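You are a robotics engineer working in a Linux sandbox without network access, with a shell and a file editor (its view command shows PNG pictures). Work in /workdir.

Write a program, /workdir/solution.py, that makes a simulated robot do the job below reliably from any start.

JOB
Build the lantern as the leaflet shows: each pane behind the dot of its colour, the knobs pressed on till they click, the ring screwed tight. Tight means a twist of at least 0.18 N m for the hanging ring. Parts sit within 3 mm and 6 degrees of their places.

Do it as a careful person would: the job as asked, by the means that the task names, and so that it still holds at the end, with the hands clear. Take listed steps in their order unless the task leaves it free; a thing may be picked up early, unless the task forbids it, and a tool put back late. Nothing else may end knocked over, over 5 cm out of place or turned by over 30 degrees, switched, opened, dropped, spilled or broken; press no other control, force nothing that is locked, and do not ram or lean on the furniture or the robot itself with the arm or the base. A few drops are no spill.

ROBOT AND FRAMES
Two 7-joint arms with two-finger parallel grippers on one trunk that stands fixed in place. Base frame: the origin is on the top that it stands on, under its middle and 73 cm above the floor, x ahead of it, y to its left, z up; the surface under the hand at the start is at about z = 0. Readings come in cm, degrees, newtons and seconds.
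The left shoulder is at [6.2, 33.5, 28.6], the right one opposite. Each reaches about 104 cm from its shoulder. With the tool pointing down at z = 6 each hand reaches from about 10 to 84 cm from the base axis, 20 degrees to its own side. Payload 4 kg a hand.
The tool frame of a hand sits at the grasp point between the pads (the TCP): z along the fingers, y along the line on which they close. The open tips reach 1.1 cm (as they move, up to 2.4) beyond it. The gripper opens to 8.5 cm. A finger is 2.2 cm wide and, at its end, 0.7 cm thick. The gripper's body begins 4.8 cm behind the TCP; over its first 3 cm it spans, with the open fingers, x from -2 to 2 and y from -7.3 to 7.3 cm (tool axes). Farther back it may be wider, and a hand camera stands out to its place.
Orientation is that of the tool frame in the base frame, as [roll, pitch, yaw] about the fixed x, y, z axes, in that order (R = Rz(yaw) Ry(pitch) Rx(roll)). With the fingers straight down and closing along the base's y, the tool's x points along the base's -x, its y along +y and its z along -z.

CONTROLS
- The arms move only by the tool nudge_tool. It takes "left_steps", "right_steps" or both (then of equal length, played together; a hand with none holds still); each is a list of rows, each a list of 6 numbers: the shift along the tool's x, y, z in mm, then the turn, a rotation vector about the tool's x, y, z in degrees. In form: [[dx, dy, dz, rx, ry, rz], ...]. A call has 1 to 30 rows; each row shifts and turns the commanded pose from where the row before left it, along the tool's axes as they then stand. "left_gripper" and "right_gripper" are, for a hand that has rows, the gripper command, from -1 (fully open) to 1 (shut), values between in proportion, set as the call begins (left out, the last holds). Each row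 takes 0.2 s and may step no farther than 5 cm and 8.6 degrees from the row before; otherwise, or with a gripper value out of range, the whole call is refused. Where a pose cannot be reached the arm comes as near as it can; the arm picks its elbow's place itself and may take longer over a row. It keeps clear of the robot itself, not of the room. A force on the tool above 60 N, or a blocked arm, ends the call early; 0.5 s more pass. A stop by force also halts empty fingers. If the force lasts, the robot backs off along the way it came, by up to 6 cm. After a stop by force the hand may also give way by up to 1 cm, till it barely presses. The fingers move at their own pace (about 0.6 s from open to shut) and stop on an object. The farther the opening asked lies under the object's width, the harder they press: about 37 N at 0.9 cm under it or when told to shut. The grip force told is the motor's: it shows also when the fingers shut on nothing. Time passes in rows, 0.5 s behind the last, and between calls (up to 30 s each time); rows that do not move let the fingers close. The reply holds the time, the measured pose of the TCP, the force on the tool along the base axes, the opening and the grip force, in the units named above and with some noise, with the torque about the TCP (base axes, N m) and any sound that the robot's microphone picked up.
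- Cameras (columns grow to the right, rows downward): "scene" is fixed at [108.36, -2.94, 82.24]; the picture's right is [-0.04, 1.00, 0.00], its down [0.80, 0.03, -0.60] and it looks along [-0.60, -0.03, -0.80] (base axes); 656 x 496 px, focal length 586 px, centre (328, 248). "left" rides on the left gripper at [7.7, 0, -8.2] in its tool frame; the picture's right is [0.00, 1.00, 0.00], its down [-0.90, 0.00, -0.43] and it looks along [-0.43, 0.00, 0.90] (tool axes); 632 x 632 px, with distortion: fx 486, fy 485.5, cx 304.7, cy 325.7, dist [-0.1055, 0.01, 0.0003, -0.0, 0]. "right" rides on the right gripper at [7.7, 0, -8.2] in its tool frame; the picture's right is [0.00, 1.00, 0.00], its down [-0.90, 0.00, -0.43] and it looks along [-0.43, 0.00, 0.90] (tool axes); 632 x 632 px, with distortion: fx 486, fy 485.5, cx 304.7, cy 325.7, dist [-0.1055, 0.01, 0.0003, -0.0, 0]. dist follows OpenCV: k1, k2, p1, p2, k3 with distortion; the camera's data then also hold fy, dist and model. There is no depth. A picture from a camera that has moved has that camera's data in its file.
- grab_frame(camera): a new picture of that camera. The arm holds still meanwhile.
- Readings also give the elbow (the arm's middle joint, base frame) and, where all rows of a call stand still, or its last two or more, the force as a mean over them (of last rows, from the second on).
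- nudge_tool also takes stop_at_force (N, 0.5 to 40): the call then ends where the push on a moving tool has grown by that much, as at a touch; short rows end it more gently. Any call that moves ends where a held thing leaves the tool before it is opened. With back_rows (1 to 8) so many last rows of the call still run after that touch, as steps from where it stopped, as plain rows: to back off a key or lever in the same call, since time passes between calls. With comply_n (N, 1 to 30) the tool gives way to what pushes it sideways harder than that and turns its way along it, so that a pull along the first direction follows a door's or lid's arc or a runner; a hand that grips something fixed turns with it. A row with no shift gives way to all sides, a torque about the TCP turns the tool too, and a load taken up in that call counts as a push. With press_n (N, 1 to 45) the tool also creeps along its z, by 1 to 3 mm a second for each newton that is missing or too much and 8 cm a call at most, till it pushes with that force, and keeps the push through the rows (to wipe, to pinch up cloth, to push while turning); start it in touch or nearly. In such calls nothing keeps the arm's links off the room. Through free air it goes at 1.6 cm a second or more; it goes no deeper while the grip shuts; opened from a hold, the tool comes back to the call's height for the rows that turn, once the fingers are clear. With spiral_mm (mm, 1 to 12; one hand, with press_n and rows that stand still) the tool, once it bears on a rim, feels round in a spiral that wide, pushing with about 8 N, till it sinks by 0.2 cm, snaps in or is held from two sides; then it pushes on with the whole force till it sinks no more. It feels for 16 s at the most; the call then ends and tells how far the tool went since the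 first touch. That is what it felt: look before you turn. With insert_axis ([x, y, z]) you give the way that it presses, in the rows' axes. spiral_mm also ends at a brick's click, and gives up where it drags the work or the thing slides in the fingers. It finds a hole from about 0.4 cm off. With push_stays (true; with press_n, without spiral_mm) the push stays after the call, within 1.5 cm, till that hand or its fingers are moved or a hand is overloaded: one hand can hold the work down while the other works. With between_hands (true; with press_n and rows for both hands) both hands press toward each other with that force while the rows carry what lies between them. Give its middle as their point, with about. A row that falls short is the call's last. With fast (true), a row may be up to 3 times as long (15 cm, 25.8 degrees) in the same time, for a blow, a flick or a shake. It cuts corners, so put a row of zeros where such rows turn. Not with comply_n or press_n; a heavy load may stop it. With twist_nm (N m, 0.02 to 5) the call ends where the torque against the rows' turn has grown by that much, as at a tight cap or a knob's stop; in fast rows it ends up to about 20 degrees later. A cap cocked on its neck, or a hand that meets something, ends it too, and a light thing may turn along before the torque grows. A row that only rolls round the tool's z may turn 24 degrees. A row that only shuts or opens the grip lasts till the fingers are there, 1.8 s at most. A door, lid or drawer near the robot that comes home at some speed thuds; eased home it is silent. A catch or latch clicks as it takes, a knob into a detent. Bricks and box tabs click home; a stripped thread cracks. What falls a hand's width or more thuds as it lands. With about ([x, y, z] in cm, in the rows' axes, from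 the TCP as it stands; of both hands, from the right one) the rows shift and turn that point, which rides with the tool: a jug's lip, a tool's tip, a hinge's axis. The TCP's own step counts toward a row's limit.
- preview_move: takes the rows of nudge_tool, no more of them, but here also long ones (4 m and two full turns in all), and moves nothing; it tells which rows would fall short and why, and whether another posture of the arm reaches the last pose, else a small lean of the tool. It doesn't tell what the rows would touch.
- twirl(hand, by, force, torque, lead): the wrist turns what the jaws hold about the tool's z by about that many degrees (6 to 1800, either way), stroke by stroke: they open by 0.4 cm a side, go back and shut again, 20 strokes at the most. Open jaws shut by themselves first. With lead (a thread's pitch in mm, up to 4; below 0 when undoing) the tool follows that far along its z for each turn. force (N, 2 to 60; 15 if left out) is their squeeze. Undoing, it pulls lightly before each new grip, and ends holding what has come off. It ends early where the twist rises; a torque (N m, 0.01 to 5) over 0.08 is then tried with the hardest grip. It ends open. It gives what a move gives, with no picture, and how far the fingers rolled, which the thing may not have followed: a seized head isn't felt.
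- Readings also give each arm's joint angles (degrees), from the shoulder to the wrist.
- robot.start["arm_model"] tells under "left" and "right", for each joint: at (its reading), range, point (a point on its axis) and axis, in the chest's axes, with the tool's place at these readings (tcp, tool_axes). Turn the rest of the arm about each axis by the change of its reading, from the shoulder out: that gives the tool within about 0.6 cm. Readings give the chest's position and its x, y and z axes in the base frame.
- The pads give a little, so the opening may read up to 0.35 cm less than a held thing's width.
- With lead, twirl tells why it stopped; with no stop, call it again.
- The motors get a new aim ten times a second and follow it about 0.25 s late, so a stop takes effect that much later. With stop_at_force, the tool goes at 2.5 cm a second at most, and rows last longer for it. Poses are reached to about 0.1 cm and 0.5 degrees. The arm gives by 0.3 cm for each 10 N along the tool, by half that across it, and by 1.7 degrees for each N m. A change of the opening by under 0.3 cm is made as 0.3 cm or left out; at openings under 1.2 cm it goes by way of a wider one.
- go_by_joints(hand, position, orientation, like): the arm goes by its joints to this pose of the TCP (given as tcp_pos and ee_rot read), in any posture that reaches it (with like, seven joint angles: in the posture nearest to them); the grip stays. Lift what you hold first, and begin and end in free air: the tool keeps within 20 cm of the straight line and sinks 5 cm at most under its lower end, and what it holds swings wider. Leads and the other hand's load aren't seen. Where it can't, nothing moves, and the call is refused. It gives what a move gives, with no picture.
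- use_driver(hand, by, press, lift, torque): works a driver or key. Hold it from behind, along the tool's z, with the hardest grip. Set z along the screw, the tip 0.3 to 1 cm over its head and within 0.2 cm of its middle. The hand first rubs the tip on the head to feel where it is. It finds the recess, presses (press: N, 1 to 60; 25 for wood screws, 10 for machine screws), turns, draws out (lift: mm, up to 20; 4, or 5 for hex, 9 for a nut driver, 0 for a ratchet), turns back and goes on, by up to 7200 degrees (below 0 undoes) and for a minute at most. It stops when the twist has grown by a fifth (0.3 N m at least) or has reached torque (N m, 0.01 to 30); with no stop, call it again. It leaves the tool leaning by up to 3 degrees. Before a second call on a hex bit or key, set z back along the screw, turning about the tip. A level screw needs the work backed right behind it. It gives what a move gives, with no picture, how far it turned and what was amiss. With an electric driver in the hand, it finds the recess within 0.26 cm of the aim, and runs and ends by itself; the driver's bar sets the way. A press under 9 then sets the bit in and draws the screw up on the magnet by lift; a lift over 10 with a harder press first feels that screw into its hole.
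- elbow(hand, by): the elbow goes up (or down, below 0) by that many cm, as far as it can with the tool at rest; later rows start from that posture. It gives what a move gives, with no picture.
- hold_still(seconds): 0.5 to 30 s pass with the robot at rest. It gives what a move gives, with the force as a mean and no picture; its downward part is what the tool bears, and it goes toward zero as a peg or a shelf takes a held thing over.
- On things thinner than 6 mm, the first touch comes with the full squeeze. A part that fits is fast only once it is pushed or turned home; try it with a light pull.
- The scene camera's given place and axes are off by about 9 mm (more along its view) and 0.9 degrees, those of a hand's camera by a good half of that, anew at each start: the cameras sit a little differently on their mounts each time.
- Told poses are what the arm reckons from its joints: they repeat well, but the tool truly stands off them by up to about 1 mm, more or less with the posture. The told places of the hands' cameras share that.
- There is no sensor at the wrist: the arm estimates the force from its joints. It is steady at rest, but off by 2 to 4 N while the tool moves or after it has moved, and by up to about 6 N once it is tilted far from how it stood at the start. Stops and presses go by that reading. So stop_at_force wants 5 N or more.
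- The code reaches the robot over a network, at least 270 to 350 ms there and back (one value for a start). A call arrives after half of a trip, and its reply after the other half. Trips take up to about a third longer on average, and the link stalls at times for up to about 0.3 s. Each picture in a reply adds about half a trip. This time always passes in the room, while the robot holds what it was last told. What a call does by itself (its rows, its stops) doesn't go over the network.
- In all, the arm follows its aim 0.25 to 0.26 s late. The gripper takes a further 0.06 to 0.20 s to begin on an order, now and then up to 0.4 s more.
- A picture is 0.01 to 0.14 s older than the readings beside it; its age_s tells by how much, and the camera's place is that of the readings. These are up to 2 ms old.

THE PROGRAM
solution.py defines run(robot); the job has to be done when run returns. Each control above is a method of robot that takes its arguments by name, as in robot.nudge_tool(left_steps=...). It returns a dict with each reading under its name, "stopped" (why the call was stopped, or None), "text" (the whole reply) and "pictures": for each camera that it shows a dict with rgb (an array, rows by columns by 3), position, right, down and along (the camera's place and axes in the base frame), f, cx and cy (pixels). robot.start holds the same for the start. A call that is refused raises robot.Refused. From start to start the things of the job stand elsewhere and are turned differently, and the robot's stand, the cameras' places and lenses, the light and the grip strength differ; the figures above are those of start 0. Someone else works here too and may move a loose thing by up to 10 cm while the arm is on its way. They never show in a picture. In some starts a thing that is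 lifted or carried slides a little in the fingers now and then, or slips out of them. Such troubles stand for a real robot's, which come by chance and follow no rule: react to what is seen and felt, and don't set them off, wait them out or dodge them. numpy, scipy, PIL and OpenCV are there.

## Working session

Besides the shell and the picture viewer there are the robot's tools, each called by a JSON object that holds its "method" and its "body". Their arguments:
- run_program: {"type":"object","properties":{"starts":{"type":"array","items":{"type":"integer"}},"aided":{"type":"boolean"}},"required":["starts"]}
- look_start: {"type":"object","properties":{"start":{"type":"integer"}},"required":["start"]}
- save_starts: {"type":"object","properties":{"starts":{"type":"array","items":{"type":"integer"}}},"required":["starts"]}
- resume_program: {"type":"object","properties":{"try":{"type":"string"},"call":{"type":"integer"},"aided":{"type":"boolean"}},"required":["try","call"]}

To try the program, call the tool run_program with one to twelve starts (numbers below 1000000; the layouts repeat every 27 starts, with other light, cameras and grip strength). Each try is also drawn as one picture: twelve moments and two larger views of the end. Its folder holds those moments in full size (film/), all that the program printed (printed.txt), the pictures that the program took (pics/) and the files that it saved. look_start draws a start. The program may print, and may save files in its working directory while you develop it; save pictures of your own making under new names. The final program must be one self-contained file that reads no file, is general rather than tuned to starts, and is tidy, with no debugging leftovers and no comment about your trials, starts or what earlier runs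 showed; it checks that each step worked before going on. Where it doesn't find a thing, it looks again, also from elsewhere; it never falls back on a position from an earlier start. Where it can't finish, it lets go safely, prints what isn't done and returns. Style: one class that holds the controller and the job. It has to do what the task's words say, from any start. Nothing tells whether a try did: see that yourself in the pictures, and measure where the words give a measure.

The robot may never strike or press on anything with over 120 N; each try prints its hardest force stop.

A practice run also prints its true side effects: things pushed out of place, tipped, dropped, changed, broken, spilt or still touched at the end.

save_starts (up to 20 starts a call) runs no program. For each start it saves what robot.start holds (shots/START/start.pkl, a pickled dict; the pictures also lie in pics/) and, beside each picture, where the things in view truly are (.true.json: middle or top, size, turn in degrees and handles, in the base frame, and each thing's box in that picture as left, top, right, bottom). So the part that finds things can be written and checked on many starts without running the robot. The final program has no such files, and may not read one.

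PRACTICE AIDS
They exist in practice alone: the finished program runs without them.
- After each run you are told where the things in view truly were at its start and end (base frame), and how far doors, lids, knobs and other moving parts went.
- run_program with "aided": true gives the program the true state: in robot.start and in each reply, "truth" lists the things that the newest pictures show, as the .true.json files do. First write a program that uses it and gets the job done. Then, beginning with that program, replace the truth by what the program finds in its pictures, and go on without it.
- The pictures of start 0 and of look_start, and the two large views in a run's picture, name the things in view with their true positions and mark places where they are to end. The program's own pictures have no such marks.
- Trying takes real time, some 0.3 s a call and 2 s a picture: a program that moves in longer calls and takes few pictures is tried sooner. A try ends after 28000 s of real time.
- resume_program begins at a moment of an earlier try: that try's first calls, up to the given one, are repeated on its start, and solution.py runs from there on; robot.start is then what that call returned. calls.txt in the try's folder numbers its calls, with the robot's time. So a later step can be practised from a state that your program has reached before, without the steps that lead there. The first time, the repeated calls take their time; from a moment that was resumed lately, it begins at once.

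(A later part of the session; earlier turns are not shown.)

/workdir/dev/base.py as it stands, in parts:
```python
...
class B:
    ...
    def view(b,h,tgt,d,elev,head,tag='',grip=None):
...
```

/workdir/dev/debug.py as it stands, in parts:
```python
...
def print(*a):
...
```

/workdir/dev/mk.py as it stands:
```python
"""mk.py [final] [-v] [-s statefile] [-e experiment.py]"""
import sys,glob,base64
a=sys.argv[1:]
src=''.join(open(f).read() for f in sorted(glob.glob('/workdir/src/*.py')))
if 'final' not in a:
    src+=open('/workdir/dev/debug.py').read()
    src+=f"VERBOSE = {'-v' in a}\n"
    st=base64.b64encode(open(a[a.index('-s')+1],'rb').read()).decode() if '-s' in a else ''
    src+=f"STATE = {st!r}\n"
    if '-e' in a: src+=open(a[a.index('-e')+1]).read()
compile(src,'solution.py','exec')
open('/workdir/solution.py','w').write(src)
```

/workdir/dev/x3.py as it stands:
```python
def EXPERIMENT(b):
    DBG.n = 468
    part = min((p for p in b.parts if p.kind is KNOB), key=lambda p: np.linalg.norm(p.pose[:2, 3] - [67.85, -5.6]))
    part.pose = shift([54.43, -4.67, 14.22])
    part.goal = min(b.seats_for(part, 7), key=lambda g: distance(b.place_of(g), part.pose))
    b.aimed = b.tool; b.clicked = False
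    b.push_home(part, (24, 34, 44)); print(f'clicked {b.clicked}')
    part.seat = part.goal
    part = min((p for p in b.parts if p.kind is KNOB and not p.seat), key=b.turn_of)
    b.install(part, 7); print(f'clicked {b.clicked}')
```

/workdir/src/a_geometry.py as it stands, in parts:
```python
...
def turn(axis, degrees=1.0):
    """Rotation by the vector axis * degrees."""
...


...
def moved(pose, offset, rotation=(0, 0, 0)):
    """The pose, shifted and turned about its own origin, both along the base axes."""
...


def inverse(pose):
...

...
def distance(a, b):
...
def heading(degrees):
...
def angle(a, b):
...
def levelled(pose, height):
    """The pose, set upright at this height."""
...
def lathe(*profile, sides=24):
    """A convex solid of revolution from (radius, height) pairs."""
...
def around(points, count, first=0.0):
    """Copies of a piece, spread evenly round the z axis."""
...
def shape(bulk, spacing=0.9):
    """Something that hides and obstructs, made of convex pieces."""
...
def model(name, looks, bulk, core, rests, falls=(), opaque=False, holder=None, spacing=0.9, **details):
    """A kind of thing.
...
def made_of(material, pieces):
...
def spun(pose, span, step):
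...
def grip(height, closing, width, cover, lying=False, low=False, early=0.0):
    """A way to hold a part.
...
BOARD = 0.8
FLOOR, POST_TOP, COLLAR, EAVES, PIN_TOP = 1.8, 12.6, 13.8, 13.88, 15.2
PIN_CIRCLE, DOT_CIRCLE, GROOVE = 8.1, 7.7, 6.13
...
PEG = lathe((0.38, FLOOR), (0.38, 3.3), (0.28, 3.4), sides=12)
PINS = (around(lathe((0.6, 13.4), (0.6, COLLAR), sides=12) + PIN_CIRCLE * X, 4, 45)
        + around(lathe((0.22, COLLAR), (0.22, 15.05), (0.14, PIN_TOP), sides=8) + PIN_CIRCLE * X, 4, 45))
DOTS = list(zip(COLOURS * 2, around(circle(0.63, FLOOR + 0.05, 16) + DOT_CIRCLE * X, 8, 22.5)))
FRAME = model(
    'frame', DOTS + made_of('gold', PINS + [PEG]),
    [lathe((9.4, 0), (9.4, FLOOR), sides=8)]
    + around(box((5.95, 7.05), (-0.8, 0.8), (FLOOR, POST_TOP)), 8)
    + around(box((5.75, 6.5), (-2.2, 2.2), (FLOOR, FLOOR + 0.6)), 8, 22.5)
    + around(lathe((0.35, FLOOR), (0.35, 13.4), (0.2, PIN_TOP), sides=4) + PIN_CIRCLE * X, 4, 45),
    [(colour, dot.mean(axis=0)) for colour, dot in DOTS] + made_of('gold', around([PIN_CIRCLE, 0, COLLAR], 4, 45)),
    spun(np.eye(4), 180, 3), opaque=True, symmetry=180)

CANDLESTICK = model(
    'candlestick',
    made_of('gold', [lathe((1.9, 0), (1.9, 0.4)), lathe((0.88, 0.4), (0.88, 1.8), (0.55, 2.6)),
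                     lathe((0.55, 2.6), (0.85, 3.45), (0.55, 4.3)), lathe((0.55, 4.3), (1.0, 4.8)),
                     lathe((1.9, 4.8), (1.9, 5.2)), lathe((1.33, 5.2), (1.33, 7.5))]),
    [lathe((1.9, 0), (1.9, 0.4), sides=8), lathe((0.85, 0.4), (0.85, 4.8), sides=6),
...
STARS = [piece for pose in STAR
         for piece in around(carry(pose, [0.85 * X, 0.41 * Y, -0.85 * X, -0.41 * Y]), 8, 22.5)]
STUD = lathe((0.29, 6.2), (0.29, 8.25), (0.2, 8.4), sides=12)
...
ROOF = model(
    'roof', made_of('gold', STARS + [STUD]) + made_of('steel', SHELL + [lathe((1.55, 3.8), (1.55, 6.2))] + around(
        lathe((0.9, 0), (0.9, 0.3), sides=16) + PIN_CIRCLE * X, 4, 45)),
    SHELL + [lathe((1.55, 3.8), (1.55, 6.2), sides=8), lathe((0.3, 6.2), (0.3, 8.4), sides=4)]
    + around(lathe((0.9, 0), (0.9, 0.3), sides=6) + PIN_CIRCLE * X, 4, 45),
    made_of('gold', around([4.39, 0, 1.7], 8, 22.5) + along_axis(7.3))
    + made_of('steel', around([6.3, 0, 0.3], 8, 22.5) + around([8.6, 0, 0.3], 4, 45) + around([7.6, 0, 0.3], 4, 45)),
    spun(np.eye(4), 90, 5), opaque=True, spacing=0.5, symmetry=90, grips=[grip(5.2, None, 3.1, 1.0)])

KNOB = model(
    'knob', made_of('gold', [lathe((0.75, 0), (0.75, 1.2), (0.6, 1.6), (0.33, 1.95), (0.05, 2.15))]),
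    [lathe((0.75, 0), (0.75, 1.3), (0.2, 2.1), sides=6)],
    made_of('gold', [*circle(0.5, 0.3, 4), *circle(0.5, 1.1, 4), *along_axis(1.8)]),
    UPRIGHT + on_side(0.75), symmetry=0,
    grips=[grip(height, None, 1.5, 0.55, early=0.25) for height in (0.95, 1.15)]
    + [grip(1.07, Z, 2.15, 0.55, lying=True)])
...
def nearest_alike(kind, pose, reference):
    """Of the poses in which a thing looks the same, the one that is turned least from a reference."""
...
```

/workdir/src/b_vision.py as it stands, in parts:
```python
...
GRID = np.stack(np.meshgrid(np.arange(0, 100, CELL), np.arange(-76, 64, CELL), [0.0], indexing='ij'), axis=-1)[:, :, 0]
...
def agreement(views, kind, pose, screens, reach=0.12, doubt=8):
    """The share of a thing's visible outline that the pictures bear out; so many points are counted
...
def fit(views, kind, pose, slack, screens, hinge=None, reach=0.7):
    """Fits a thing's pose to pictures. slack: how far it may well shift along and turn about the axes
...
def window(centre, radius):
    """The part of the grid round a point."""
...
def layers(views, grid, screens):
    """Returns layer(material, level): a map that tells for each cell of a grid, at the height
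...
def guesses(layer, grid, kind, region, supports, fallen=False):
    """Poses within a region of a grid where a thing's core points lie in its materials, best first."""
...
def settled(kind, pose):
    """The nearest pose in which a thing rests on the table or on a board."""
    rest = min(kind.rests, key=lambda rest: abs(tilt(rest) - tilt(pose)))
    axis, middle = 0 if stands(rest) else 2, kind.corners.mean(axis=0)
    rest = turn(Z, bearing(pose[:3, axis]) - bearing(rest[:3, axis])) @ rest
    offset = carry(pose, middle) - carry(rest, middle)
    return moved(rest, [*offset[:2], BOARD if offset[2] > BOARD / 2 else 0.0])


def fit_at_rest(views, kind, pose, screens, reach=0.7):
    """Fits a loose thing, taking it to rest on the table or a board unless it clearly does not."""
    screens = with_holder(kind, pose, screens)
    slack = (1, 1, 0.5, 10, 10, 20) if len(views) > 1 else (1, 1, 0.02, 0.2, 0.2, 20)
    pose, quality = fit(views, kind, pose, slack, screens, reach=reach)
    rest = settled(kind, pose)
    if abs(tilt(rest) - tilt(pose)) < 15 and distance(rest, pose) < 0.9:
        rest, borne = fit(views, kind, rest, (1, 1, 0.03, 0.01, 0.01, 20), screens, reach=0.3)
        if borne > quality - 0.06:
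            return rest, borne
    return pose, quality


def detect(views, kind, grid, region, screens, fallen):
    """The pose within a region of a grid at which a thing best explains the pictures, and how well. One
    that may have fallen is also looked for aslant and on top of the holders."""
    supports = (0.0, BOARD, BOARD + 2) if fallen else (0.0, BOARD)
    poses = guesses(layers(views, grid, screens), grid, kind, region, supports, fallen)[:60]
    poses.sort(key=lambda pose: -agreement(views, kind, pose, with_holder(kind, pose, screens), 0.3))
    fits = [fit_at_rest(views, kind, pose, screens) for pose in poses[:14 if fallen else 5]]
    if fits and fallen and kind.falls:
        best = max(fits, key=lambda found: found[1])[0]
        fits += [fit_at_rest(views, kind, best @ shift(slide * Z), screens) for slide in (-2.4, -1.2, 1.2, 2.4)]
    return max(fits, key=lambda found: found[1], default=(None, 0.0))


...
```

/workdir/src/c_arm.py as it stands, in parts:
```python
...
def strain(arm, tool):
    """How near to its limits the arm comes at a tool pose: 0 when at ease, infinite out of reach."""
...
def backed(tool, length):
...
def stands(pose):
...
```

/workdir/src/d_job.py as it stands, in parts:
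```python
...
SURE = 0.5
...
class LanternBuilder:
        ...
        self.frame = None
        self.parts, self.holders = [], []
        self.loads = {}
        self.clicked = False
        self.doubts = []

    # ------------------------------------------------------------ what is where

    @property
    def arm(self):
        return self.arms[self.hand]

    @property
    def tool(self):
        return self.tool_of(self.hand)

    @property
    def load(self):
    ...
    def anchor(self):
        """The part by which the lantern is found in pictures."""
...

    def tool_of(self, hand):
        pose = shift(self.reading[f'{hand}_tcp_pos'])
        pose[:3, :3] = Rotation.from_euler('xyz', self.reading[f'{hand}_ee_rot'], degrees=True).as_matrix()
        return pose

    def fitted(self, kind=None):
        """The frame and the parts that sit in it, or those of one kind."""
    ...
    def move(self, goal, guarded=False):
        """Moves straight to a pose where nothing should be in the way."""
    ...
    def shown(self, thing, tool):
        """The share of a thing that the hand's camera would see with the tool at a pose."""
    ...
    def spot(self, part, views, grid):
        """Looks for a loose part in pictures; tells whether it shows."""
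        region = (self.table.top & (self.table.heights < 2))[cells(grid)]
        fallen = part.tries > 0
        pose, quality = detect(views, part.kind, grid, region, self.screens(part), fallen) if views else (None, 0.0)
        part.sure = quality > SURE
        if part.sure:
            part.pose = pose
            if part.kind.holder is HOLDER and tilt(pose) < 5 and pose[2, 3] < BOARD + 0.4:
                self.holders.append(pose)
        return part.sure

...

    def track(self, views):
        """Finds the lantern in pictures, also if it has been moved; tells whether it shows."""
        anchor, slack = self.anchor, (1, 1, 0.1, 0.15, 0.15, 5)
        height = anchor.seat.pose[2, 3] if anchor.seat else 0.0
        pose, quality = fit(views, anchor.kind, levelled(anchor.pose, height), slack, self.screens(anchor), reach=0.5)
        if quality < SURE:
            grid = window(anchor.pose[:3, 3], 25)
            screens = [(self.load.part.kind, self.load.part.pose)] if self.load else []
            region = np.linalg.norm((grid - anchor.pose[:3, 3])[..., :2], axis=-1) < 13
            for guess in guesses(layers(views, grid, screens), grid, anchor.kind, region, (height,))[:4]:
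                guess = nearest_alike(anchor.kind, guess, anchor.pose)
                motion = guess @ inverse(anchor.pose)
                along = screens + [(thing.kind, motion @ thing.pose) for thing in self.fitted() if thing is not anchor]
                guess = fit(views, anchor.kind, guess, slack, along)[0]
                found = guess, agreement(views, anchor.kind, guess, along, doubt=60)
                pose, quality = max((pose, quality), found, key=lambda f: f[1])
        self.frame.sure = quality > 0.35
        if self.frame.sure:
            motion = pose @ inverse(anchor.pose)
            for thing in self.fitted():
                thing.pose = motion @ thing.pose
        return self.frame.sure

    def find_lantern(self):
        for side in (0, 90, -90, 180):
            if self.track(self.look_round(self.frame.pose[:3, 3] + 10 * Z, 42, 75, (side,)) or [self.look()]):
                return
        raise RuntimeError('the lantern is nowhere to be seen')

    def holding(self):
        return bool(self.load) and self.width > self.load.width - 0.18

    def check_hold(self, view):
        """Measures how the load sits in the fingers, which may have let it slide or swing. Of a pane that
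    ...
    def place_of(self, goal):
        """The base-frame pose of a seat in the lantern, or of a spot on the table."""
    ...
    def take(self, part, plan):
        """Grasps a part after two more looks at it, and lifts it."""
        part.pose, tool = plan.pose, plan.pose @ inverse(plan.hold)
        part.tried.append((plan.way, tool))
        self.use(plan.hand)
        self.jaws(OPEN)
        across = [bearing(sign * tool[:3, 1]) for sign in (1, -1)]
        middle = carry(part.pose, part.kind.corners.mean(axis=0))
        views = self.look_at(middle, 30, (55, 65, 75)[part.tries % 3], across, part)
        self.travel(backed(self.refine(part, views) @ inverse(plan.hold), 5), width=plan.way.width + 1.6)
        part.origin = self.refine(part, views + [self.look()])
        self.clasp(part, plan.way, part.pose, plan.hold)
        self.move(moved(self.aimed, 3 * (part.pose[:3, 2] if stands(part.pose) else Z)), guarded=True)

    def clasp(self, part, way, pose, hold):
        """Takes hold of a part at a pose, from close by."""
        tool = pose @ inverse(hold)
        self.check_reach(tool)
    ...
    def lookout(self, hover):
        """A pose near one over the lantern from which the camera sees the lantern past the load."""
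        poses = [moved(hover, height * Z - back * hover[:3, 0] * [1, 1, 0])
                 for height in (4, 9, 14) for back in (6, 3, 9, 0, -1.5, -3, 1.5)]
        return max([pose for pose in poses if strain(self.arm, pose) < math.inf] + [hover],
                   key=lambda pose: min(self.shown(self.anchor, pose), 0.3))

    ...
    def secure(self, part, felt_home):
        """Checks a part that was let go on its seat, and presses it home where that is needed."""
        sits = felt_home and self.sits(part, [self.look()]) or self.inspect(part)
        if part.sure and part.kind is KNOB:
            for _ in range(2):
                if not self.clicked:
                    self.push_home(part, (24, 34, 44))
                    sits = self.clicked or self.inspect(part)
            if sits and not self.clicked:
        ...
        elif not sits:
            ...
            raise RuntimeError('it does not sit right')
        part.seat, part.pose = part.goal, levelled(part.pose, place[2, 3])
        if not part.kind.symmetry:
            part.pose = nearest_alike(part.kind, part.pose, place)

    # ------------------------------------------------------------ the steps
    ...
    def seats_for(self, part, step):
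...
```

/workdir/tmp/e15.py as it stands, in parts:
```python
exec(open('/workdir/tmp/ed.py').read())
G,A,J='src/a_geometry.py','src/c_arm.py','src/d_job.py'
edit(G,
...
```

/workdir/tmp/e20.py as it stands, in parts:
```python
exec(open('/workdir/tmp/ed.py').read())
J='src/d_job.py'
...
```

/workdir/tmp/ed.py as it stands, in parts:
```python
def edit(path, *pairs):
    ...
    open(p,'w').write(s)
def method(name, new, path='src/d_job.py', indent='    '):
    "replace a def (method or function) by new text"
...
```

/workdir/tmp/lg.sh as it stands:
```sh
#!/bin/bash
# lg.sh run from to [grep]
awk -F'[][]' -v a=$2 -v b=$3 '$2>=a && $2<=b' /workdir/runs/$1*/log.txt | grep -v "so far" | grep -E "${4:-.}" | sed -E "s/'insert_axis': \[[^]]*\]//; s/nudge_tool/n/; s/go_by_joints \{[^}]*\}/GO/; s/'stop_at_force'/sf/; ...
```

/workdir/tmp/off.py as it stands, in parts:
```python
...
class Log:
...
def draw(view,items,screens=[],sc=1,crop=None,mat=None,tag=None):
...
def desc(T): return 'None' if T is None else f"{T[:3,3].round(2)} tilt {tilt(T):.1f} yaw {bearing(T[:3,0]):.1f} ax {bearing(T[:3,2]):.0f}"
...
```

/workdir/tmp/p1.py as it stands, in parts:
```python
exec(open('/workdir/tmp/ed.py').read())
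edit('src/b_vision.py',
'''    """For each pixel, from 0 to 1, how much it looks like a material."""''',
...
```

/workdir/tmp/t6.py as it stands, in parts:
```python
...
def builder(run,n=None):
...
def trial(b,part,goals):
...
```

View /workdir/tmp/s.png

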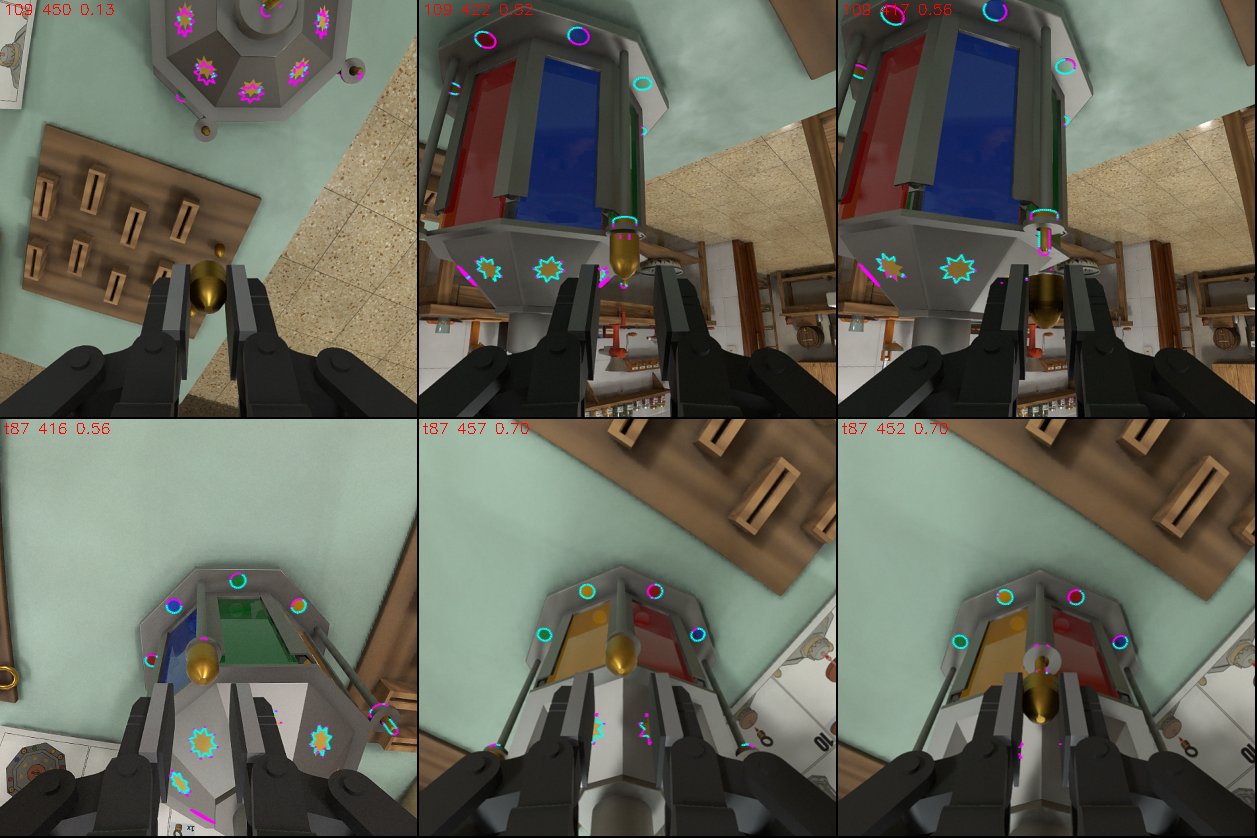

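```bash
cd /workdir && cat tmp/t8.py && cat > tmp/e.py <<'EOF'
exec(open('/workdir/tmp/ed.py').read())
edit('src/a_geometry.py',
'''PINS = (around(lathe((0.6, 13.4), (0.6, COLLAR), sides=12) + PIN_CIRCLE * X, 4, 45)
        + around(lathe((0.22, COLLAR), (0.22, 15.05), (0.14, PIN_TOP), sides=8) + PIN_CIRCLE * X, 4, 45))
''','''COLLARS = around(lathe((0.6, 13.4), (0.6, COLLAR), sides=12) + PIN_CIRCLE * X, 4, 45)
PINS = around(lathe((0.22, COLLAR), (0.22, 15.05), (0.14, PIN_TOP), sides=8) + PIN_CIRCLE * X, 4, 45)
''',
"made_of('gold', PINS + [PEG])","made_of('gold', COLLARS + PINS + [PEG])",
'''symmetry=90, grips=[grip(5.2, None, 3.1, 1.0)])
''','''symmetry=90, grips=[grip(5.2, None, 3.1, 1.0)])

ROOFED_FRAME = model(
    'lantern', DOTS + made_of('gold', PINS + [piece + EAVES * Z for piece in STARS + [STUD]]),
    FRAME.bulk + [piece + EAVES * Z for piece in ROOF.bulk],
    FRAME.core + [(material, point + EAVES * Z) for material, point in ROOF.core],
    FRAME.rests, opaque=True, symmetry=180)
''',
'''    spun(np.eye(4), 180, 3), opaque=True, symmetry=180)
''','''    spun(np.eye(4), 180, 3), opaque=True, symmetry=180)
CAGE = shape(FRAME.bulk[1:])
''')
method('anchor','')
edit('src/d_job.py','''    @property
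    def tool_of''','''    def tool_of''',
'''        return max([pose for pose in poses if strain(self.arm, pose) < math.inf] + [hover],
                   key=lambda pose: min(self.shown(self.anchor, pose), 0.3))''','''        landmark = (self.fitted(ROOF) or [self.frame])[0]
        return max([pose for pose in poses if strain(self.arm, pose) < math.inf] + [hover],
                   key=lambda pose: min(self.shown(landmark, pose), 0.3))''')
method('track','''
    def track(self, views):
        """Finds the lantern in pictures, also if it has been moved; tells whether it shows."""
        before, kind = self.frame.pose, ROOFED_FRAME if self.fitted(ROOF) else FRAME

        def screens(pose, *kinds_left_out):
            return self.screens(*self.fitted()) + [(thing.kind, pose @ inverse(before) @ thing.pose)
                                                   for thing in self.fitted() if thing.kind not in kinds_left_out]

        def fit_from(pose):
            return fit(views, kind, pose, (1, 1, 0.1, 0.15, 0.15, 5), screens(pose, FRAME, ROOF), reach=0.5)

        def turned_right(pose):
            """The eight sides look alike but for the dots and the pins."""
            turns = [nearest_alike(FRAME, pose @ turn(Z, yaw), before) for yaw in (0, 45, 90, 135)]
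            return max(turns, key=lambda pose: agreement(views, FRAME, pose, screens(pose, FRAME), doubt=60)
                       - angle(pose[:3, 0], before[:3, 0]) / 500)

        pose, quality = fit_from(levelled(before, 0))
        if quality < SURE:
            grid = window(before[:3, 3], 25)
            layer = layers(views, grid, [(self.load.part.kind, self.load.part.pose)] if self.load else [])
            for guess in guesses(layer, grid, kind, np.linalg.norm(grid - before[:3, 3], axis=-1) < 13, (0.0,))[:4]:
                guess = fit_from(turned_right(fit_from(guess)[0]))[0]
                borne = agreement(views, kind, guess, screens(guess, FRAME, ROOF), doubt=60)
                if borne > quality + 0.1:
                    pose, quality = guess, borne
        self.frame.sure = quality > 0.35
        if self.frame.sure:
            for thing in self.fitted():
                thing.pose = pose @ inverse(before) @ thing.pose
        return self.frame.sure
''')
EOF
python3 tmp/e.py && grep -n "anchor" src/*.py dev/*.py; sed -n 50,62p src/d_job.py
```

```text
exec(open('/workdir/tmp/t6.py').read().split("if __name__")[0])
ims=[]
for run,n in [a.split(':') for a in sys.argv[1:]]:
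    n=int(n); L=Log(run); ids=[i for i,f in enumerate(L.fits) if f['n']==n and 'pane' in f['kind']]; f=L.fit(ids[0])
    ns=sorted(int(x.split('_')[-1][:-2]) for x in glob.glob(L.dir+'/**/state_*',recursive=True)); b=builder(run,max(k for k in ns if k<=n))
    part=[p for p in b.parts if p.kind is f.kind and not p.seat and not any(k is p.kind and np.allclose(q,p.pose) for k,q in f.screens)][0]
    part.tries=1; t=time.time()
    grid_=GRID if len(f.views)>3 else window(part.pose[:3,3],20)
    ok=b.spot(part,f.views,grid_); q=agreement(f.views,part.kind,part.pose,with_holder(part.kind,part.pose,b.screens(part)))
    print(run,n,len(f.views),'views',ok,desc(part.pose),'q %.2f'%q,'%.1fs'%(time.time()-t))
    if ok: trial(b,part,b.seats_for(part,5))
    for v in f.views[:0]: ims.append(draw(v,[(part.kind,part.pose)],b.screens(part),sc=220,crop='auto',tag=f'{run[-2:]}:{n}'))
    @property
    def joints(self):
        return np.array(self.reading[f'{self.hand}_joint angles'])

    def tool_of(self, hand):
        pose = shift(self.reading[f'{hand}_tcp_pos'])
        pose[:3, :3] = Rotation.from_euler('xyz', self.reading[f'{hand}_ee_rot'], degrees=True).as_matrix()
        return pose

    def fitted(self, kind=None):
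        """The frame and the parts that sit in it, or those of one kind."""
        things = [self.frame] + [part for part in self.parts if part.seat] if self.frame else []
        return [thing for thing in things if kind is None or thing.kind is kind]
```

```bash
cd /workdir && cat > tmp/t15.py <<'EOF'
exec(open('/workdir/tmp/t6.py').read().split("if __name__")[0])
rng=np.random.default_rng(1)
for run in sys.argv[1:]:
    L=Log(run); ns=sorted(int(x.split('_')[-1][:-2]) for x in glob.glob(L.dir+'/**/state_*',recursive=True)); res={}; tt=[]
    for i,f in enumerate(L.fits):
        if f['kind'] in('roof','frame','lantern') and f['reach']==0.5 and f['slack'][2]==0.1 and f['n']<(490 if '121' in run else 9999) and (f['kind']!='frame' or i%3==0):
            f=L.fit(i); b=builder(run,max(k for k in ns if k<f.n)); anchor=(b.fitted(ROOF) or [b.frame])[0]
            things=[t for t in [b.frame,*b.parts] if t is not anchor and t.pose is not None]
            for t,(k,p) in zip(things,f.screens): assert k is t.kind; t.pose=p
            anchor.pose=f.pose
            ok=b.track(f.views); good=b.frame.pose; saved=[t.pose for t in b.fitted()]
            d=distance(anchor.pose,f.out)
            if not ok or d>.15: print('  ',f.n,f.kind.name,'stay',ok,round(d,2))
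            for r,y in ((0.6,3),(8,15),(8,40)):
                m=moved(good,r*heading(rng.uniform(0,360)),rng.choice([-1,1])*y*Z)@inverse(good)
                for t,p in zip(b.fitted(),saved): t.pose=m@p
                t0=time.time(); ok=b.track(f.views); tt.append(time.time()-t0)
                e=distance(b.frame.pose,good),angle(b.frame.pose[:3,0],good[:3,0])
                k='lost' if not ok else 'ok' if e[0]<.2 and e[1]<1.5 else 'WRONG'
                if k=='WRONG': print('  ',f.n,f.kind.name,len(f.views),r,y,np.round(e,2))
                res[f.kind.name,r,y,k]=res.get((f.kind.name,r,y,k),0)+1
    print(run,sorted(res.items()),'%.1fs'%np.mean(tt),flush=True)
EOF
(timeout 570 python3 tmp/t15.py 024_start121 024_start109 > tmp/o1.txt 2>&1 &  timeout 570 python3 tmp/t15.py 024_start114 > tmp/o2.txt 2>&1; wait); cat tmp/o1.txt tmp/o2.txt
```

```text
   387 roof stay True 0.15
   395 roof stay True 0.64
   481 roof stay True 0.18
024_start121 [(('roof', 0.6, 3, 'lost'), 1), (('roof', 0.6, 3, 'ok'), 8), (('roof', 8, 15, 'lost'), 1), (('roof', 8, 15, 'ok'), 8), (('roof', 8, 40, 'lost'), 1), (('roof', 8, 40, 'ok'), 8)] 1.0s
   414 roof stay True 0.18
   422 roof stay True 0.91
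   450 roof stay True 0.15
   458 roof 1 8 40 [ 0.02 45.02]
   489 roof 1 8 40 [ 0.01 45.04]
   492 roof 2 8 40 [ 0.01 44.95]
   497 roof 1 8 40 [ 0.01 45.  ]
   572 roof stay True 0.16
   572 roof 1 8 40 [ 0.01 44.97]
   575 roof 2 8 40 [ 0.01 44.99]
   597 roof stay True 0.19
   597 roof 1 8 40 [ 0.01 44.96]
   600 roof stay True 0.2
   605 roof stay True 0.18
   622 roof stay True 0.17
   622 roof 1 8 40 [ 0.01 45.07]
   625 roof stay True 0.22
   716 roof stay True 0.16
024_start109 [(('roof', 0.6, 3, 'ok'), 21), (('roof', 8, 15, 'ok'), 21), (('roof', 8, 40, 'WRONG'), 8), (('roof', 8, 40, 'ok'), 13)] 1.3s
   439 roof stay True 0.17
   522 roof 1 8 40 [ 0.04 45.02]
   558 roof stay True 0.15
   586 roof 1 8 40 [ 0.01 44.96]
   611 roof 1 8 40 [ 0.01 44.99]
   672 roof stay True 0.19
   672 roof 1 8 40 [ 0.02 44.96]
   675 roof stay True 0.2
   780 roof stay True 0.21
024_start114 [(('frame', 0.6, 3, 'ok'), 1), (('frame', 8, 15, 'lost'), 1), (('frame', 8, 40, 'lost'), 1), (('roof', 0.6, 3, 'ok'), 21), (('roof', 8, 15, 'ok'), 21), (('roof', 8, 40, 'WRONG'), 4), (('roof', 8, 40, 'lost'), 1), (('roof', 8, 40, 'ok'), 16)] 1.1s
```

```bash
cd /workdir && cat > tmp/e.py <<'EOF'
exec(open('/workdir/tmp/ed.py').read())
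edit('src/d_job.py',
'''        part.seat, part.pose = part.goal, levelled(part.pose, place[2, 3])
        if not part.kind.symmetry:
            part.pose = nearest_alike(part.kind, part.pose, place)
''','''        part.seat = part.goal
        part.pose = moved(place, (part.pose - place)[:3, 3] * [1, 1, 0]) if part.kind is CANDLESTICK else place
''',
'''        pose, quality = detect(views, part.kind, grid, region, self.screens(part), fallen) if views else (None, 0.0)
''','''        screens = [(CAGE if fallen and thing is FRAME else thing, pose) for thing, pose in self.screens(part)]
        pose, quality = detect(views, part.kind, grid, region, screens, fallen) if views else (None, 0.0)
''',
'''        self.move(moved(self.aimed, 3 * (part.pose[:3, 2] if stands(part.pose) else Z)), guarded=True)
''','''        self.move(moved(self.aimed, 3 * (part.pose[:3, 2] if stands(part.pose) else Z)), guarded=True)
        under_eaves = self.fitted(ROOF) and distance(part.origin, self.frame.pose) < 10
        if under_eaves:
            self.move(backed(self.aimed, 5), guarded=True)
''')
edit('src/b_vision.py',
'''    """The nearest pose in which a thing rests on the table or on a board."""''','''    """The nearest pose in which a thing rests on the table, a board or the frame's base."""''',
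'''BOARD if offset[2] > BOARD / 2 else 0.0])''','''min((0.0, BOARD, FLOOR), key=lambda level: abs(level - offset[2]))])''',
'''    """Fits a loose thing, taking it to rest on the table or a board unless it clearly does not."""''','''    """Fits a loose thing, taking it to rest on something level unless it clearly does not."""''',
'''aslant and on top of the holders."""
    supports = (0.0, BOARD, BOARD + 2) if''','''aslant, on the frame's base and on top of the holders."""
    supports = (0.0, BOARD, FLOOR, BOARD + 2) if''')
EOF
python3 tmp/e.py; cat > tmp/t16.py <<'EOF'
exec(open('/workdir/tmp/t6.py').read().split("if __name__")[0])
run='024_start121'; L=Log(run); ims=[]
for n0,n1 in ((538,586),(586,635),(667,715)):
    b=builder(run,n0); m=b.frame.pose@turn(Z,45)@inverse(b.frame.pose)
    for t in b.fitted():
        if t.kind is not KNOB or 1: t.pose=m@t.pose
    part=min([p for p in b.parts if not p.seat and b.seats_for(p,7)],key=b.turn_of); print(n0,'was',desc(part.pose),part.tries)
    vs=[L.view(n) for n in sorted(L.d['views']) if n0<n<=n1]; p0=part.pose
    for views,g in ((vs[:3],window(p0[:3,3],20)),(vs[3:],GRID)):
        t=time.time(); ok=b.spot(part,views,g); print('  ',len(views),ok,desc(part.pose),round(agreement(views,KNOB,part.pose,b.screens(part)),2),'%.1fs'%(time.time()-t))
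        if len(views)==3: ims+=[draw(v,[(KNOB,part.pose)],b.screens(part),sc=1,crop=400) for v in views]
        if ok: p1=part.pose; trial(b,part,b.seats_for(part,7))
grid(ims,3)
EOF
python3 tmp/t16.py
```

```text
538 was [37.61 -0.71 14.58] tilt 0.4 yaw -60.4 ax -154 2
   3 True [37.63 -0.72  1.8 ] tilt 0.0 yaw -2.3 ax 107 0.86 2.2s
knob [37.63 -0.72  1.8 ] tilt 0.0 yaw -2.3 ax 107 cost 2.79 (place 0.54) right h 0.95 w 1.5 aside -0.40 lean 15->15 to seat  38.0s
   17 True [ 44.   -10.41   1.79] tilt 0.0 yaw -2.9 ax 127 0.85 10.1s
knob [ 44.   -10.41   1.79] tilt 0.0 yaw -2.9 ax 127 cost 3.59 (place 0.75) right h 1.15 w 1.5 aside 0.00 lean 30->30 to seat  61.9s
586 was [ 77.53 -14.41   0.8 ] tilt 0.0 yaw -5.8 ax 122 0
   3 False [ 77.53 -14.41   0.8 ] tilt 0.0 yaw -5.8 ax 122 0.0 0.1s
   17 True [ 77.52 -14.42   0.8 ] tilt 0.0 yaw -14.9 ax 125 0.88 5.0s
knob [ 77.52 -14.42   0.8 ] tilt 0.0 yaw -14.9 ax 125 cost 1.21 (place 0.71) right h 0.95 w 1.5 aside -0.00 lean 15->15 to seat  3.1s
667 was [53.52 -4.18 14.5 ] tilt 0.1 yaw 56.8 ax -147 2
   3 True [53.55 -4.23  1.8 ] tilt 0.0 yaw -34.0 ax 72 0.78 2.5s
knob [53.55 -4.23  1.8 ] tilt 0.0 yaw -34.0 ax 72 cost 2.79 (place 0.54) right h 0.95 w 1.5 aside -0.40 lean 15->15 to seat  49.9s
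   17 True [ 44.  -10.4   1.8] tilt 0.0 yaw -3.9 ax 67 0.83 12.1s
knob [ 44.  -10.4   1.8] tilt 0.0 yaw -3.9 ax 67 cost 3.58 (place 0.76) right h 1.15 w 1.5 aside 0.00 lean 30->30 to seat  50.0s
```

View /workdir/tmp/s.png

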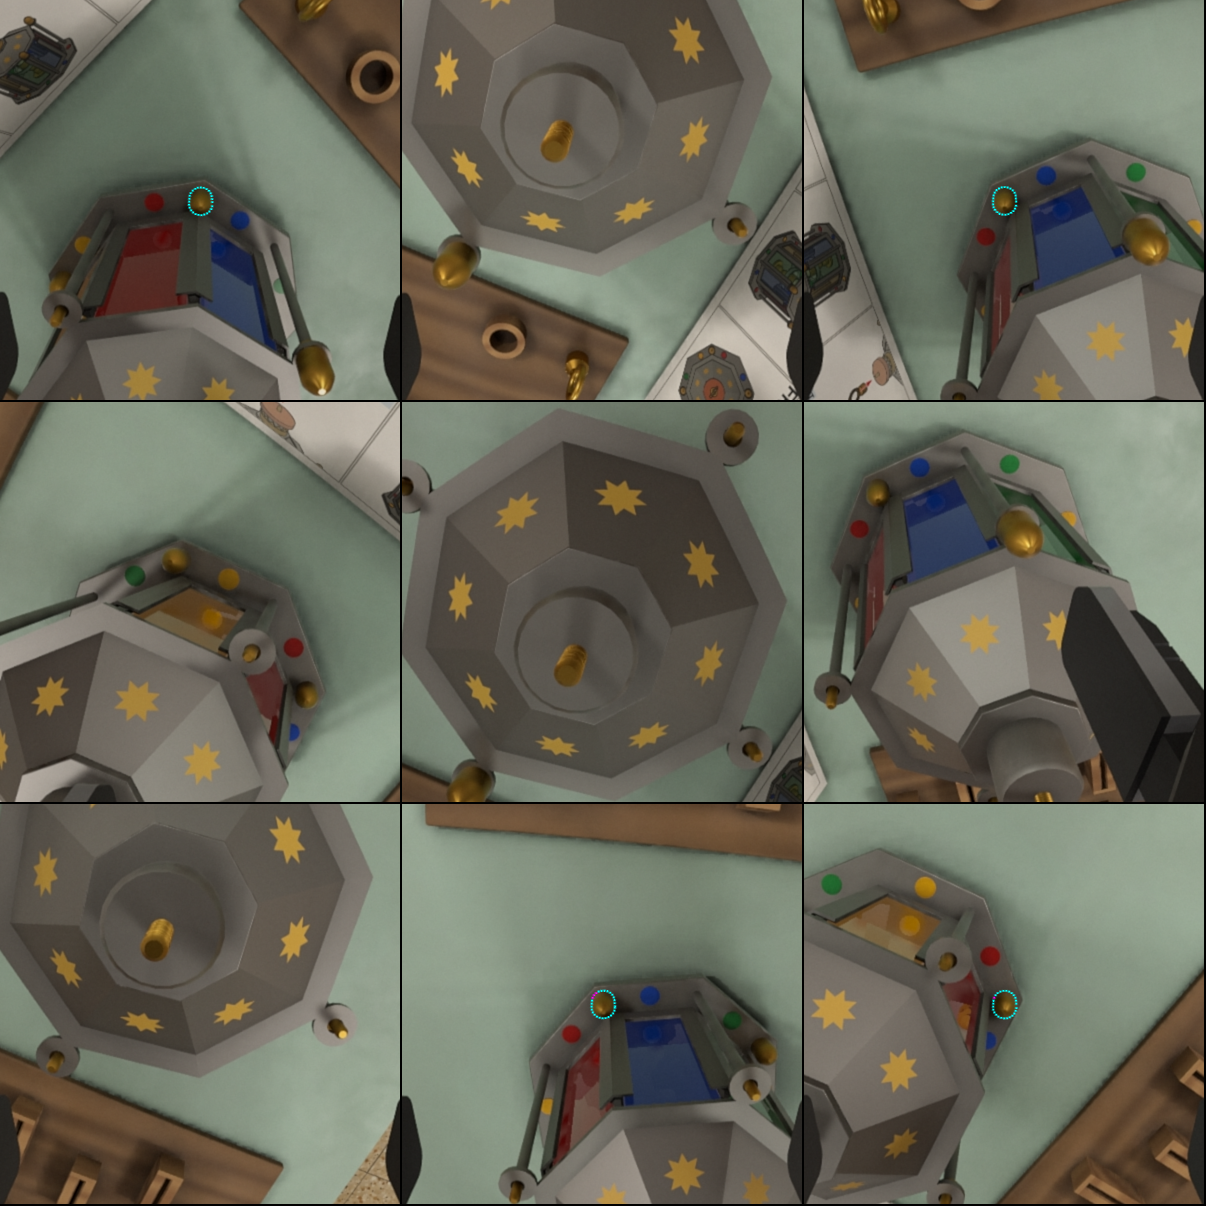

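```bash
cd /workdir && W=200 bash tmp/lg.sh 024_start117 88 102 "plan|PRINT|fit#|clasp|sf: 7|gripper|TEXT" ; echo; W=200 bash tmp/lg.sh 024_start114 360 388 "plan|PRINT|fit#|clasp|TEXT"; W=200 bash tmp/lg.sh 024_start114 634 652 "plan|PRINT|fit#|clasp|TEXT"; grep -h "TEXT" runs/024_*/log.txt | sed -E 's/^\[[0-9]+\] *//' | cut -c1-110 | sed -E 's/[0-9.-]+/N/g' | sort | uniq -c; grep -h "= twist_borne" runs/024_*/log.txt | awk '{printf "%s ", $4}'; echo; grep -h "= push_home" runs/024_*/log.txt | awk '{print $4,$5,$6,$7}' | cut -c1-18 | sort | uniq -c
```

```text
[89] fit#286 drip pan v[89] q 0.94 d [-0. 0.03 -0. ] [-0. -0. -0.5] -> (39.60 20.84 0.76 tilt 0.0 yaw -4.2 ax 123)
[89] fit#287 drip pan v[89] q 0.94 d [ 0.01 -0.01 -0.01] [-0. -0. -0.1] -> (39.61 20.83 0.79 tilt 0.0 yaw -4.3 ax 141)
[91] n {'left_gripper': -0.69} t 262.8 [39.6 20.8 19.25] [-179.9 0.1 -135.2] F [-0.6 -1.7 1.5] T [0.27 -0.09 0.03] w 7.24 
[93] fit#288 drip pan v[89 93] q 0.96 d [-0.02 0.07 -0.07] [-0.3 0.1 -0.4] -> (39.59 20.89 0.73 tilt 0.3 yaw -4.1 ax 62)
[93] fit#289 drip pan v[89 93] q 0.97 d [-0.01 -0.01 -0.05] [-0. 0. 0.1] -> (39.59 20.89 0.75 tilt 0.0 yaw -3.9 ax 45)
[96] n {'left_gripper': -0.08} t 275.3 [39.59 20.87 2.95] [-179.9 0.1 -135.2] F [-0.5 0.3 3.3] T [0.1 0.0 -0.08] w 4.64 
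[97] n {'left_gripper': -0.69} t 277.0 [39.59 20.87 2.94] [-179.9 0.1 -135.2] F [-0.4 0.5 2.1] T [0.09 0.08 -0.09] w 7.24 
[98] PRINT drip pan: the fingers missed it
[98] = plan drip pan cost 1.35 left h 0.65 hold [ 0. -0. 2.17] axis [ 0. -0. -1.] 
[99] n {'left_gripper': -1.0} t 281.2 [39.53 20.91 5.91] [-179.9 0.1 -135.2] F [0.5 -0.3 1.2] T [-0.01 -0.03 -0.05] w 8.51 
[102] fit#290 drip pan v[102] q 0.00 d [0. 0. 0.] [0. 0. 0.] -> (39.59 20.89 0.75 tilt 0.0 yaw -3.7 ax 45)
[102] fit#291 drip pan v[102] q 0.00 d [0. 0. 0.] [0. 0. 0.] -> (39.59 20.89 0.80 tilt 0.0 yaw -3.7 ax 0)
[102] PRINT drip pan: it is not where it was seen before

[362] TEXT the right tool went since the first touch: [-0.26 -0.14 -8.06]
[366] fit#464 frame v[366] q 0.88 d [-0.02 0.01 -0.01] [ 0.1 -0.1 0.1] -> (46.64 -6.94 -0.01 tilt 0.1 yaw 121.9 ax -156)
[366] fit#465 yellow pane v[366] q 0.76 d [-0.01 -0.02 0. ] [ 0.4 -0.1 -1.4] -> (40.58 -7.96 1.78 tilt 0.5 yaw 98.4 ax -103)
[366] = plan roof cost 1.60 left h 5.2 hold [1.35 0. 6.37] axis [-0.26 0. -0.97] 
[371] fit#466 roof v[371] q 0.82 d [-0.04 0.02 -0.02] [ 0.1 -0.1 -0.2] -> (16.76 20.22 0.76 tilt 0.2 yaw 24.8 ax -137)
[371] fit#467 roof v[371] q 0.81 d [-0. -0. -0.06] [ 0. -0. 0.] -> (16.75 20.21 0.74 tilt 0.0 yaw 24.8 ax -137)
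[375] fit#468 roof v[371 375] q 0.77 d [-0.04 -0. 0.01] [-0.3 -0.3 0. ] -> (16.71 20.21 0.75 tilt 0.4 yaw 24.9 ax 139)
[375] fit#469 roof v[371 375] q 0.76 d [ 0.01 -0.01 -0.04] [-0. -0. -0.] -> (16.71 20.21 0.76 tilt 0.0 yaw 24.8 ax 158)
[375] PRINT roof: it is out of reach
[375] = plan roof cost 1.60 left h 5.2 hold [2.6 0. 5.85] axis [-0.5 -0. -0.87] 
[379] fit#470 roof v[379] q 0.82 d [-0. -0.02 -0.02] [ 0. -0.2 0. ] -> (16.71 20.19 0.73 tilt 0.2 yaw 24.9 ax -176)
[379] fit#471 roof v[379] q 0.81 d [ 0.01 -0. -0.05] [-0. -0. -0.] -> (16.71 20.19 0.75 tilt 0.0 yaw 24.9 ax 177)
[383] fit#472 roof v[379 383] q 0.68 d [0.02 0.04 0.03] [-0.6 -0.2 -0.1] -> (16.73 20.23 0.78 tilt 0.7 yaw 24.7 ax 111)
[383] fit#473 roof v[379 383] q 0.68 d [ 0.01 -0.02 -0.01] [-0. -0. -0.] -> (16.73 20.23 0.79 tilt 0.0 yaw 24.7 ax 135)
[386] = clasp roof width 3.16 hold [ 2.68 -0.01 6.08] 
[634] PRINT ring: the fingers missed it
[634] = plan ring None 
[634] = plan ring None 
[634] = plan ring cost 2.68 left h 2.7 hold [ 2.62 -0.15 1.1 ] axis [-0.97 0.05 0.24] 
[639] fit#576 ring v[639] q 0.88 d [ 0.06 -0.32 0. ] [-0. -0. 3.] -> (23.44 4.31 1.95 tilt 104.0 yaw 92.8 ax 6)
[639] fit#577 ring v[639] q 0.86 d [-0.01 0.01 0. ] [ 0. -0. 0.1] -> (23.42 4.31 1.86 tilt 101.0 yaw 96.1 ax 6)
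[639] PRINT ring: it is out of reach
[639] = plan ring None 
[639] = plan ring None 
[639] = plan ring cost 3.15 left h 0.1 hold [0.1 0. 1.75] axis [-0.98 -0. 0.19] 
[644] fit#578 ring v[644] q 0.82 d [-0.01 0. 0. ] [ 0. -0. -1.4] -> (23.41 4.32 1.87 tilt 101.0 yaw 94.7 ax 5)
[644] fit#579 ring v[644] q 0.82 d [0. 0. 0.01] [ 0. -0. -0.1] -> (23.41 4.32 1.87 tilt 101.0 yaw 94.7 ax 5)
[649] fit#580 ring v[644 649] q 0.89 d [-0.04 0.01 -0.07] [ 5.2 -0.1 -0.7] -> (23.37 4.33 1.80 tilt 100.5 yaw 94.0 ax 5)
[649] fit#581 ring v[644 649] q 0.83 d [ 0.01 -0. -0.01] [ 0. 0. -0.1] -> (23.38 4.33 1.85 tilt 101.0 yaw 94.9 ax 5)
[652] = clasp ring width 1.76 hold [0.18 0. 2.04] 
     45 TEXT heard: snap
      3 TEXT heard: thud
      4 TEXT the right tool went since the first touch: [N, N, N]
0.33 0.33 0.41 0.41 0.40 0.46 0.02 0.00 0.59 0.51 0.24 0.45 0.44 0.39 0.46 0.41 0.47 0.02 0.35 0.63 0.51 0.33 0.40 0.46 0.38 0.43 
     45 knob clicked True 
```

```bash
cd /workdir && for r in runs/024_*; do echo $r $(grep -h "= twist_borne" $r/log.txt | awk '{printf "%s%s ", $1,$4}'); done; W=170 bash tmp/lg.sh 024_start114 355 364 "PRINT|fit#|sf: 7|press|TEXT|slide"
```

```text
runs/024_start108 [733]0.33 [750]0.33
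runs/024_start109 [700]0.41 [713]0.41
runs/024_start110 [656]0.40 [663]0.46
runs/024_start111 [649]0.02 [697]0.00 [720]0.59 [727]0.51
runs/024_start112 [627]0.24 [636]0.45 [643]0.44
runs/024_start113 [657]0.39 [664]0.46
runs/024_start114 [770]0.41 [777]0.47
runs/024_start115 [652]0.02 [671]0.35 [678]0.63
runs/024_start116 [660]0.51 [667]0.33
runs/024_start117 [745]0.40 [752]0.46
runs/024_start120 [672]0.38 [679]0.43
runs/024_start121
[356] fit#458 yellow pane v[356] q 0.49 d [-0. 0. 0.] [-0.1 -0. -0.1] -> (39.59 -2.35 20.27 tilt 0.0 yaw 99.9 ax 25)
[356] fit#459 yellow pane v[356] q 0.50 d [-0.03 0. -0.05] [-0. 0. -0.] -> (39.58 -2.30 20.31 tilt 0.1 yaw 99.9 ax 22)
[356] fit#460 frame v[356] q 0.92 d [0.05 0.03 0.02] [-0. -0. -0.4] -> (46.67 -6.95 0.02 tilt 0.0 yaw 121.8 ax 164)
[359] fit#461 yellow pane v[359] q 0.51 d [-0. 0.07 -0. ] [ 0.1 -0. -0.3] -> (40.56 -7.95 13.59 tilt 0.1 yaw 99.8 ax -180)
[359] fit#462 yellow pane v[359] q 0.56 d [-0.05 0. -0.08] [ 0. -0.2 -0.1] -> (40.54 -7.88 13.66 tilt 0.2 yaw 99.9 ax -104)
[359] fit#463 frame v[356 359] q 0.94 d [-0.01 0. 0.02] [-0. -0.1 0.1] -> (46.65 -6.95 0.02 tilt 0.1 yaw 121.8 ax 164)
[362] n {'press_n': 8  'spiral_mm': 3} t 937.8 [40.32 -7.6 16.96] [-179.4 -15.1 -80.7] F [-0.3 0.9 -0.1] T [-0.14 -0.18 0.06] w 0.27 
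[362] TEXT the right tool went since the first touch: [-0.26 -0.14 -8.06]
[363] = slide_on yellow pane short [-0.21 -0.09 -0.15] 
```

```bash
cd /workdir && cat > dev/x6.py <<'EOF'
def EXPERIMENT(b):
    m = b.frame.pose @ turn(Z, 45) @ inverse(b.frame.pose)
    for t in b.fitted(): t.pose = m @ t.pose
    for t in b.fitted(ROOF): t.pose = b.place_of(t.seat)
    b.run()
EOF
python3 dev/mk.py -v -s runs/024_start121/state_667.z -e dev/x6.py; sed -n 666,669p runs/024_start121/calls.txt | cut -c1-120; cat dev/x4.py
```

```text
666 1676.2 s go_by_joints
667 1676.5 s grab_frame
668 1678.7 s nudge_tool
669 1680.7 s go_by_joints
QUIET = True
_take = LanternBuilder.take
def take(self, part, plan):
    _take(self, part, plan)
    if any(part is p for p in DROPS):
        DROPS[:] = [p for p in DROPS if p is not part]
        goal = moved(self.aimed, [*RNG.uniform(-1.5, 1.5, 2), RNG.uniform(4, 10)])
        if strain(self.arm, goal) == math.inf: goal = raised(self.aimed, 4)
        self.move(between(self.aimed, goal, 0.5))
        self.play(rows_between(self.aimed, goal, 1.2), **{f'{self.hand}_gripper': float(1 - 2 * min(self.width + 0.7, 8.5) / OPEN)})
        self.aimed = self.tool
        self.jaws(0)
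        raise RuntimeError(f'TEST DROP from {desc(self.tool @ self.load.hold)}')
LanternBuilder.take = take
def build(self):
    global DROPS, RNG
    RNG = np.random.default_rng(int(abs(self.frame.pose[0, 3] * 1000)))
    DROPS = [p for p in self.parts if RNG.random() < {'pane': 0.3, 'knob': 0.2, 'candlestick': 0.8, 'pan': 0.8, 'candle': 0.8}.get(p.kind.name.split()[-1], 0.5)]
    for step in range(2, 11):
        while waiting := [part for part in self.parts if not part.seat and self.seats_for(part, step) and part.tries < 8]:
            part = min(waiting, key=self.turn_of)
            if not self.fitted(self.seats_for(part, step)[0].host): break
            part.tries += 1
            if not self.attempt(part.kind.name, self.install, part, step):
                self.attempt('letting go', self.let_go)
            if part.tries == 8 and not part.seat: print(f'FAILED {part.kind.name}')
LanternBuilder.build = build
```

{"method": "resume_program", "body": {"try": "024_start121", "call": 667}}

```text
start 121: the program ran to its end; ended at 2608 s after 328 calls; force stops 0; side effects: none; picture: runs/025_start121/film.png
truly, at the start (base frame, cm): lantern frame middle [45.5, -2.4, 7.6], turned 168.0 degrees; lantern candlestick middle [30.1, 17.5, 4.6], turned 21.0 degrees; drip pan middle [39.6, 20.9, 1.4], turned 135.0 degrees; lantern candle middle [29.6, 10.0, 3.3], turned 135.0 degrees; red lantern pane middle [65.2, -19.0, 6.8], turned 135.0 degrees; yellow lantern pane middle [66.0, -28.0, 6.8], turned 135.0 degrees; green lantern pane middle [67.2, -12.7, 6.8], turned 135.0 degrees; blue lantern pane middle [72.3, -26.0, 6.8], turned 135.0 degrees; red lantern pane middle [57.0, -27.2, 6.8], turned 135.0 degrees; yellow lantern pane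 middle [74.2, -19.8, 6.8], turned 135.0 degrees; green lantern pane middle [59.0, -20.9, 6.8], turned 135.0 degrees; blue lantern pane middle [64.1, -34.2, 6.8], turned 135.0 degrees; lantern roof middle [11.7, 16.8, 5.0], turned -136.0 degrees; lantern crown middle [26.7, 24.4, 1.7], turned 28.0 degrees; smoke hood middle [21.4, 29.1, 1.4], turned -150.0 degrees; acorn knob middle [69.6, -6.7, 1.9], turned 135.0 degrees
truly, at the end (base frame, cm): lantern frame middle [45.4, -2.6, 7.6], turned 170.0 degrees; yellow lantern pane middle [48.8, 2.6, 7.8], turned 147.0 degrees; green lantern pane middle [46.7, -8.6, 7.8], turned -168.0 degrees; red lantern pane middle [51.4, -1.3, 7.8], turned -78.0 degrees; blue lantern pane middle [50.6, -5.9, 7.8], turned 57.0 degrees; lantern roof middle [45.4, -2.6, 18.1], turned -11.0 degrees; lantern crown middle [45.4, -2.6, 18.8], turned -87.0 degrees; smoke hood middle [45.4, -2.6, 20.8], turned -34.0 degrees; acorn knob middle [50.0, -9.2, 15.3], turned -133.0 degrees; acorn knob middle [40.7, 4.1, 15.3], turned 174.0 degrees; acorn knob middle [52.0, 2.0, 15.3], turned 171.0 degrees; acorn knob middle [38.7, -7.2, 15.3], turned -65.0 degrees; hanging ring middle [45.4, -2.6, 23.6], turned -105.0 degrees
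[693] knob: the fingers met something
[995] All parts are fitted.
```

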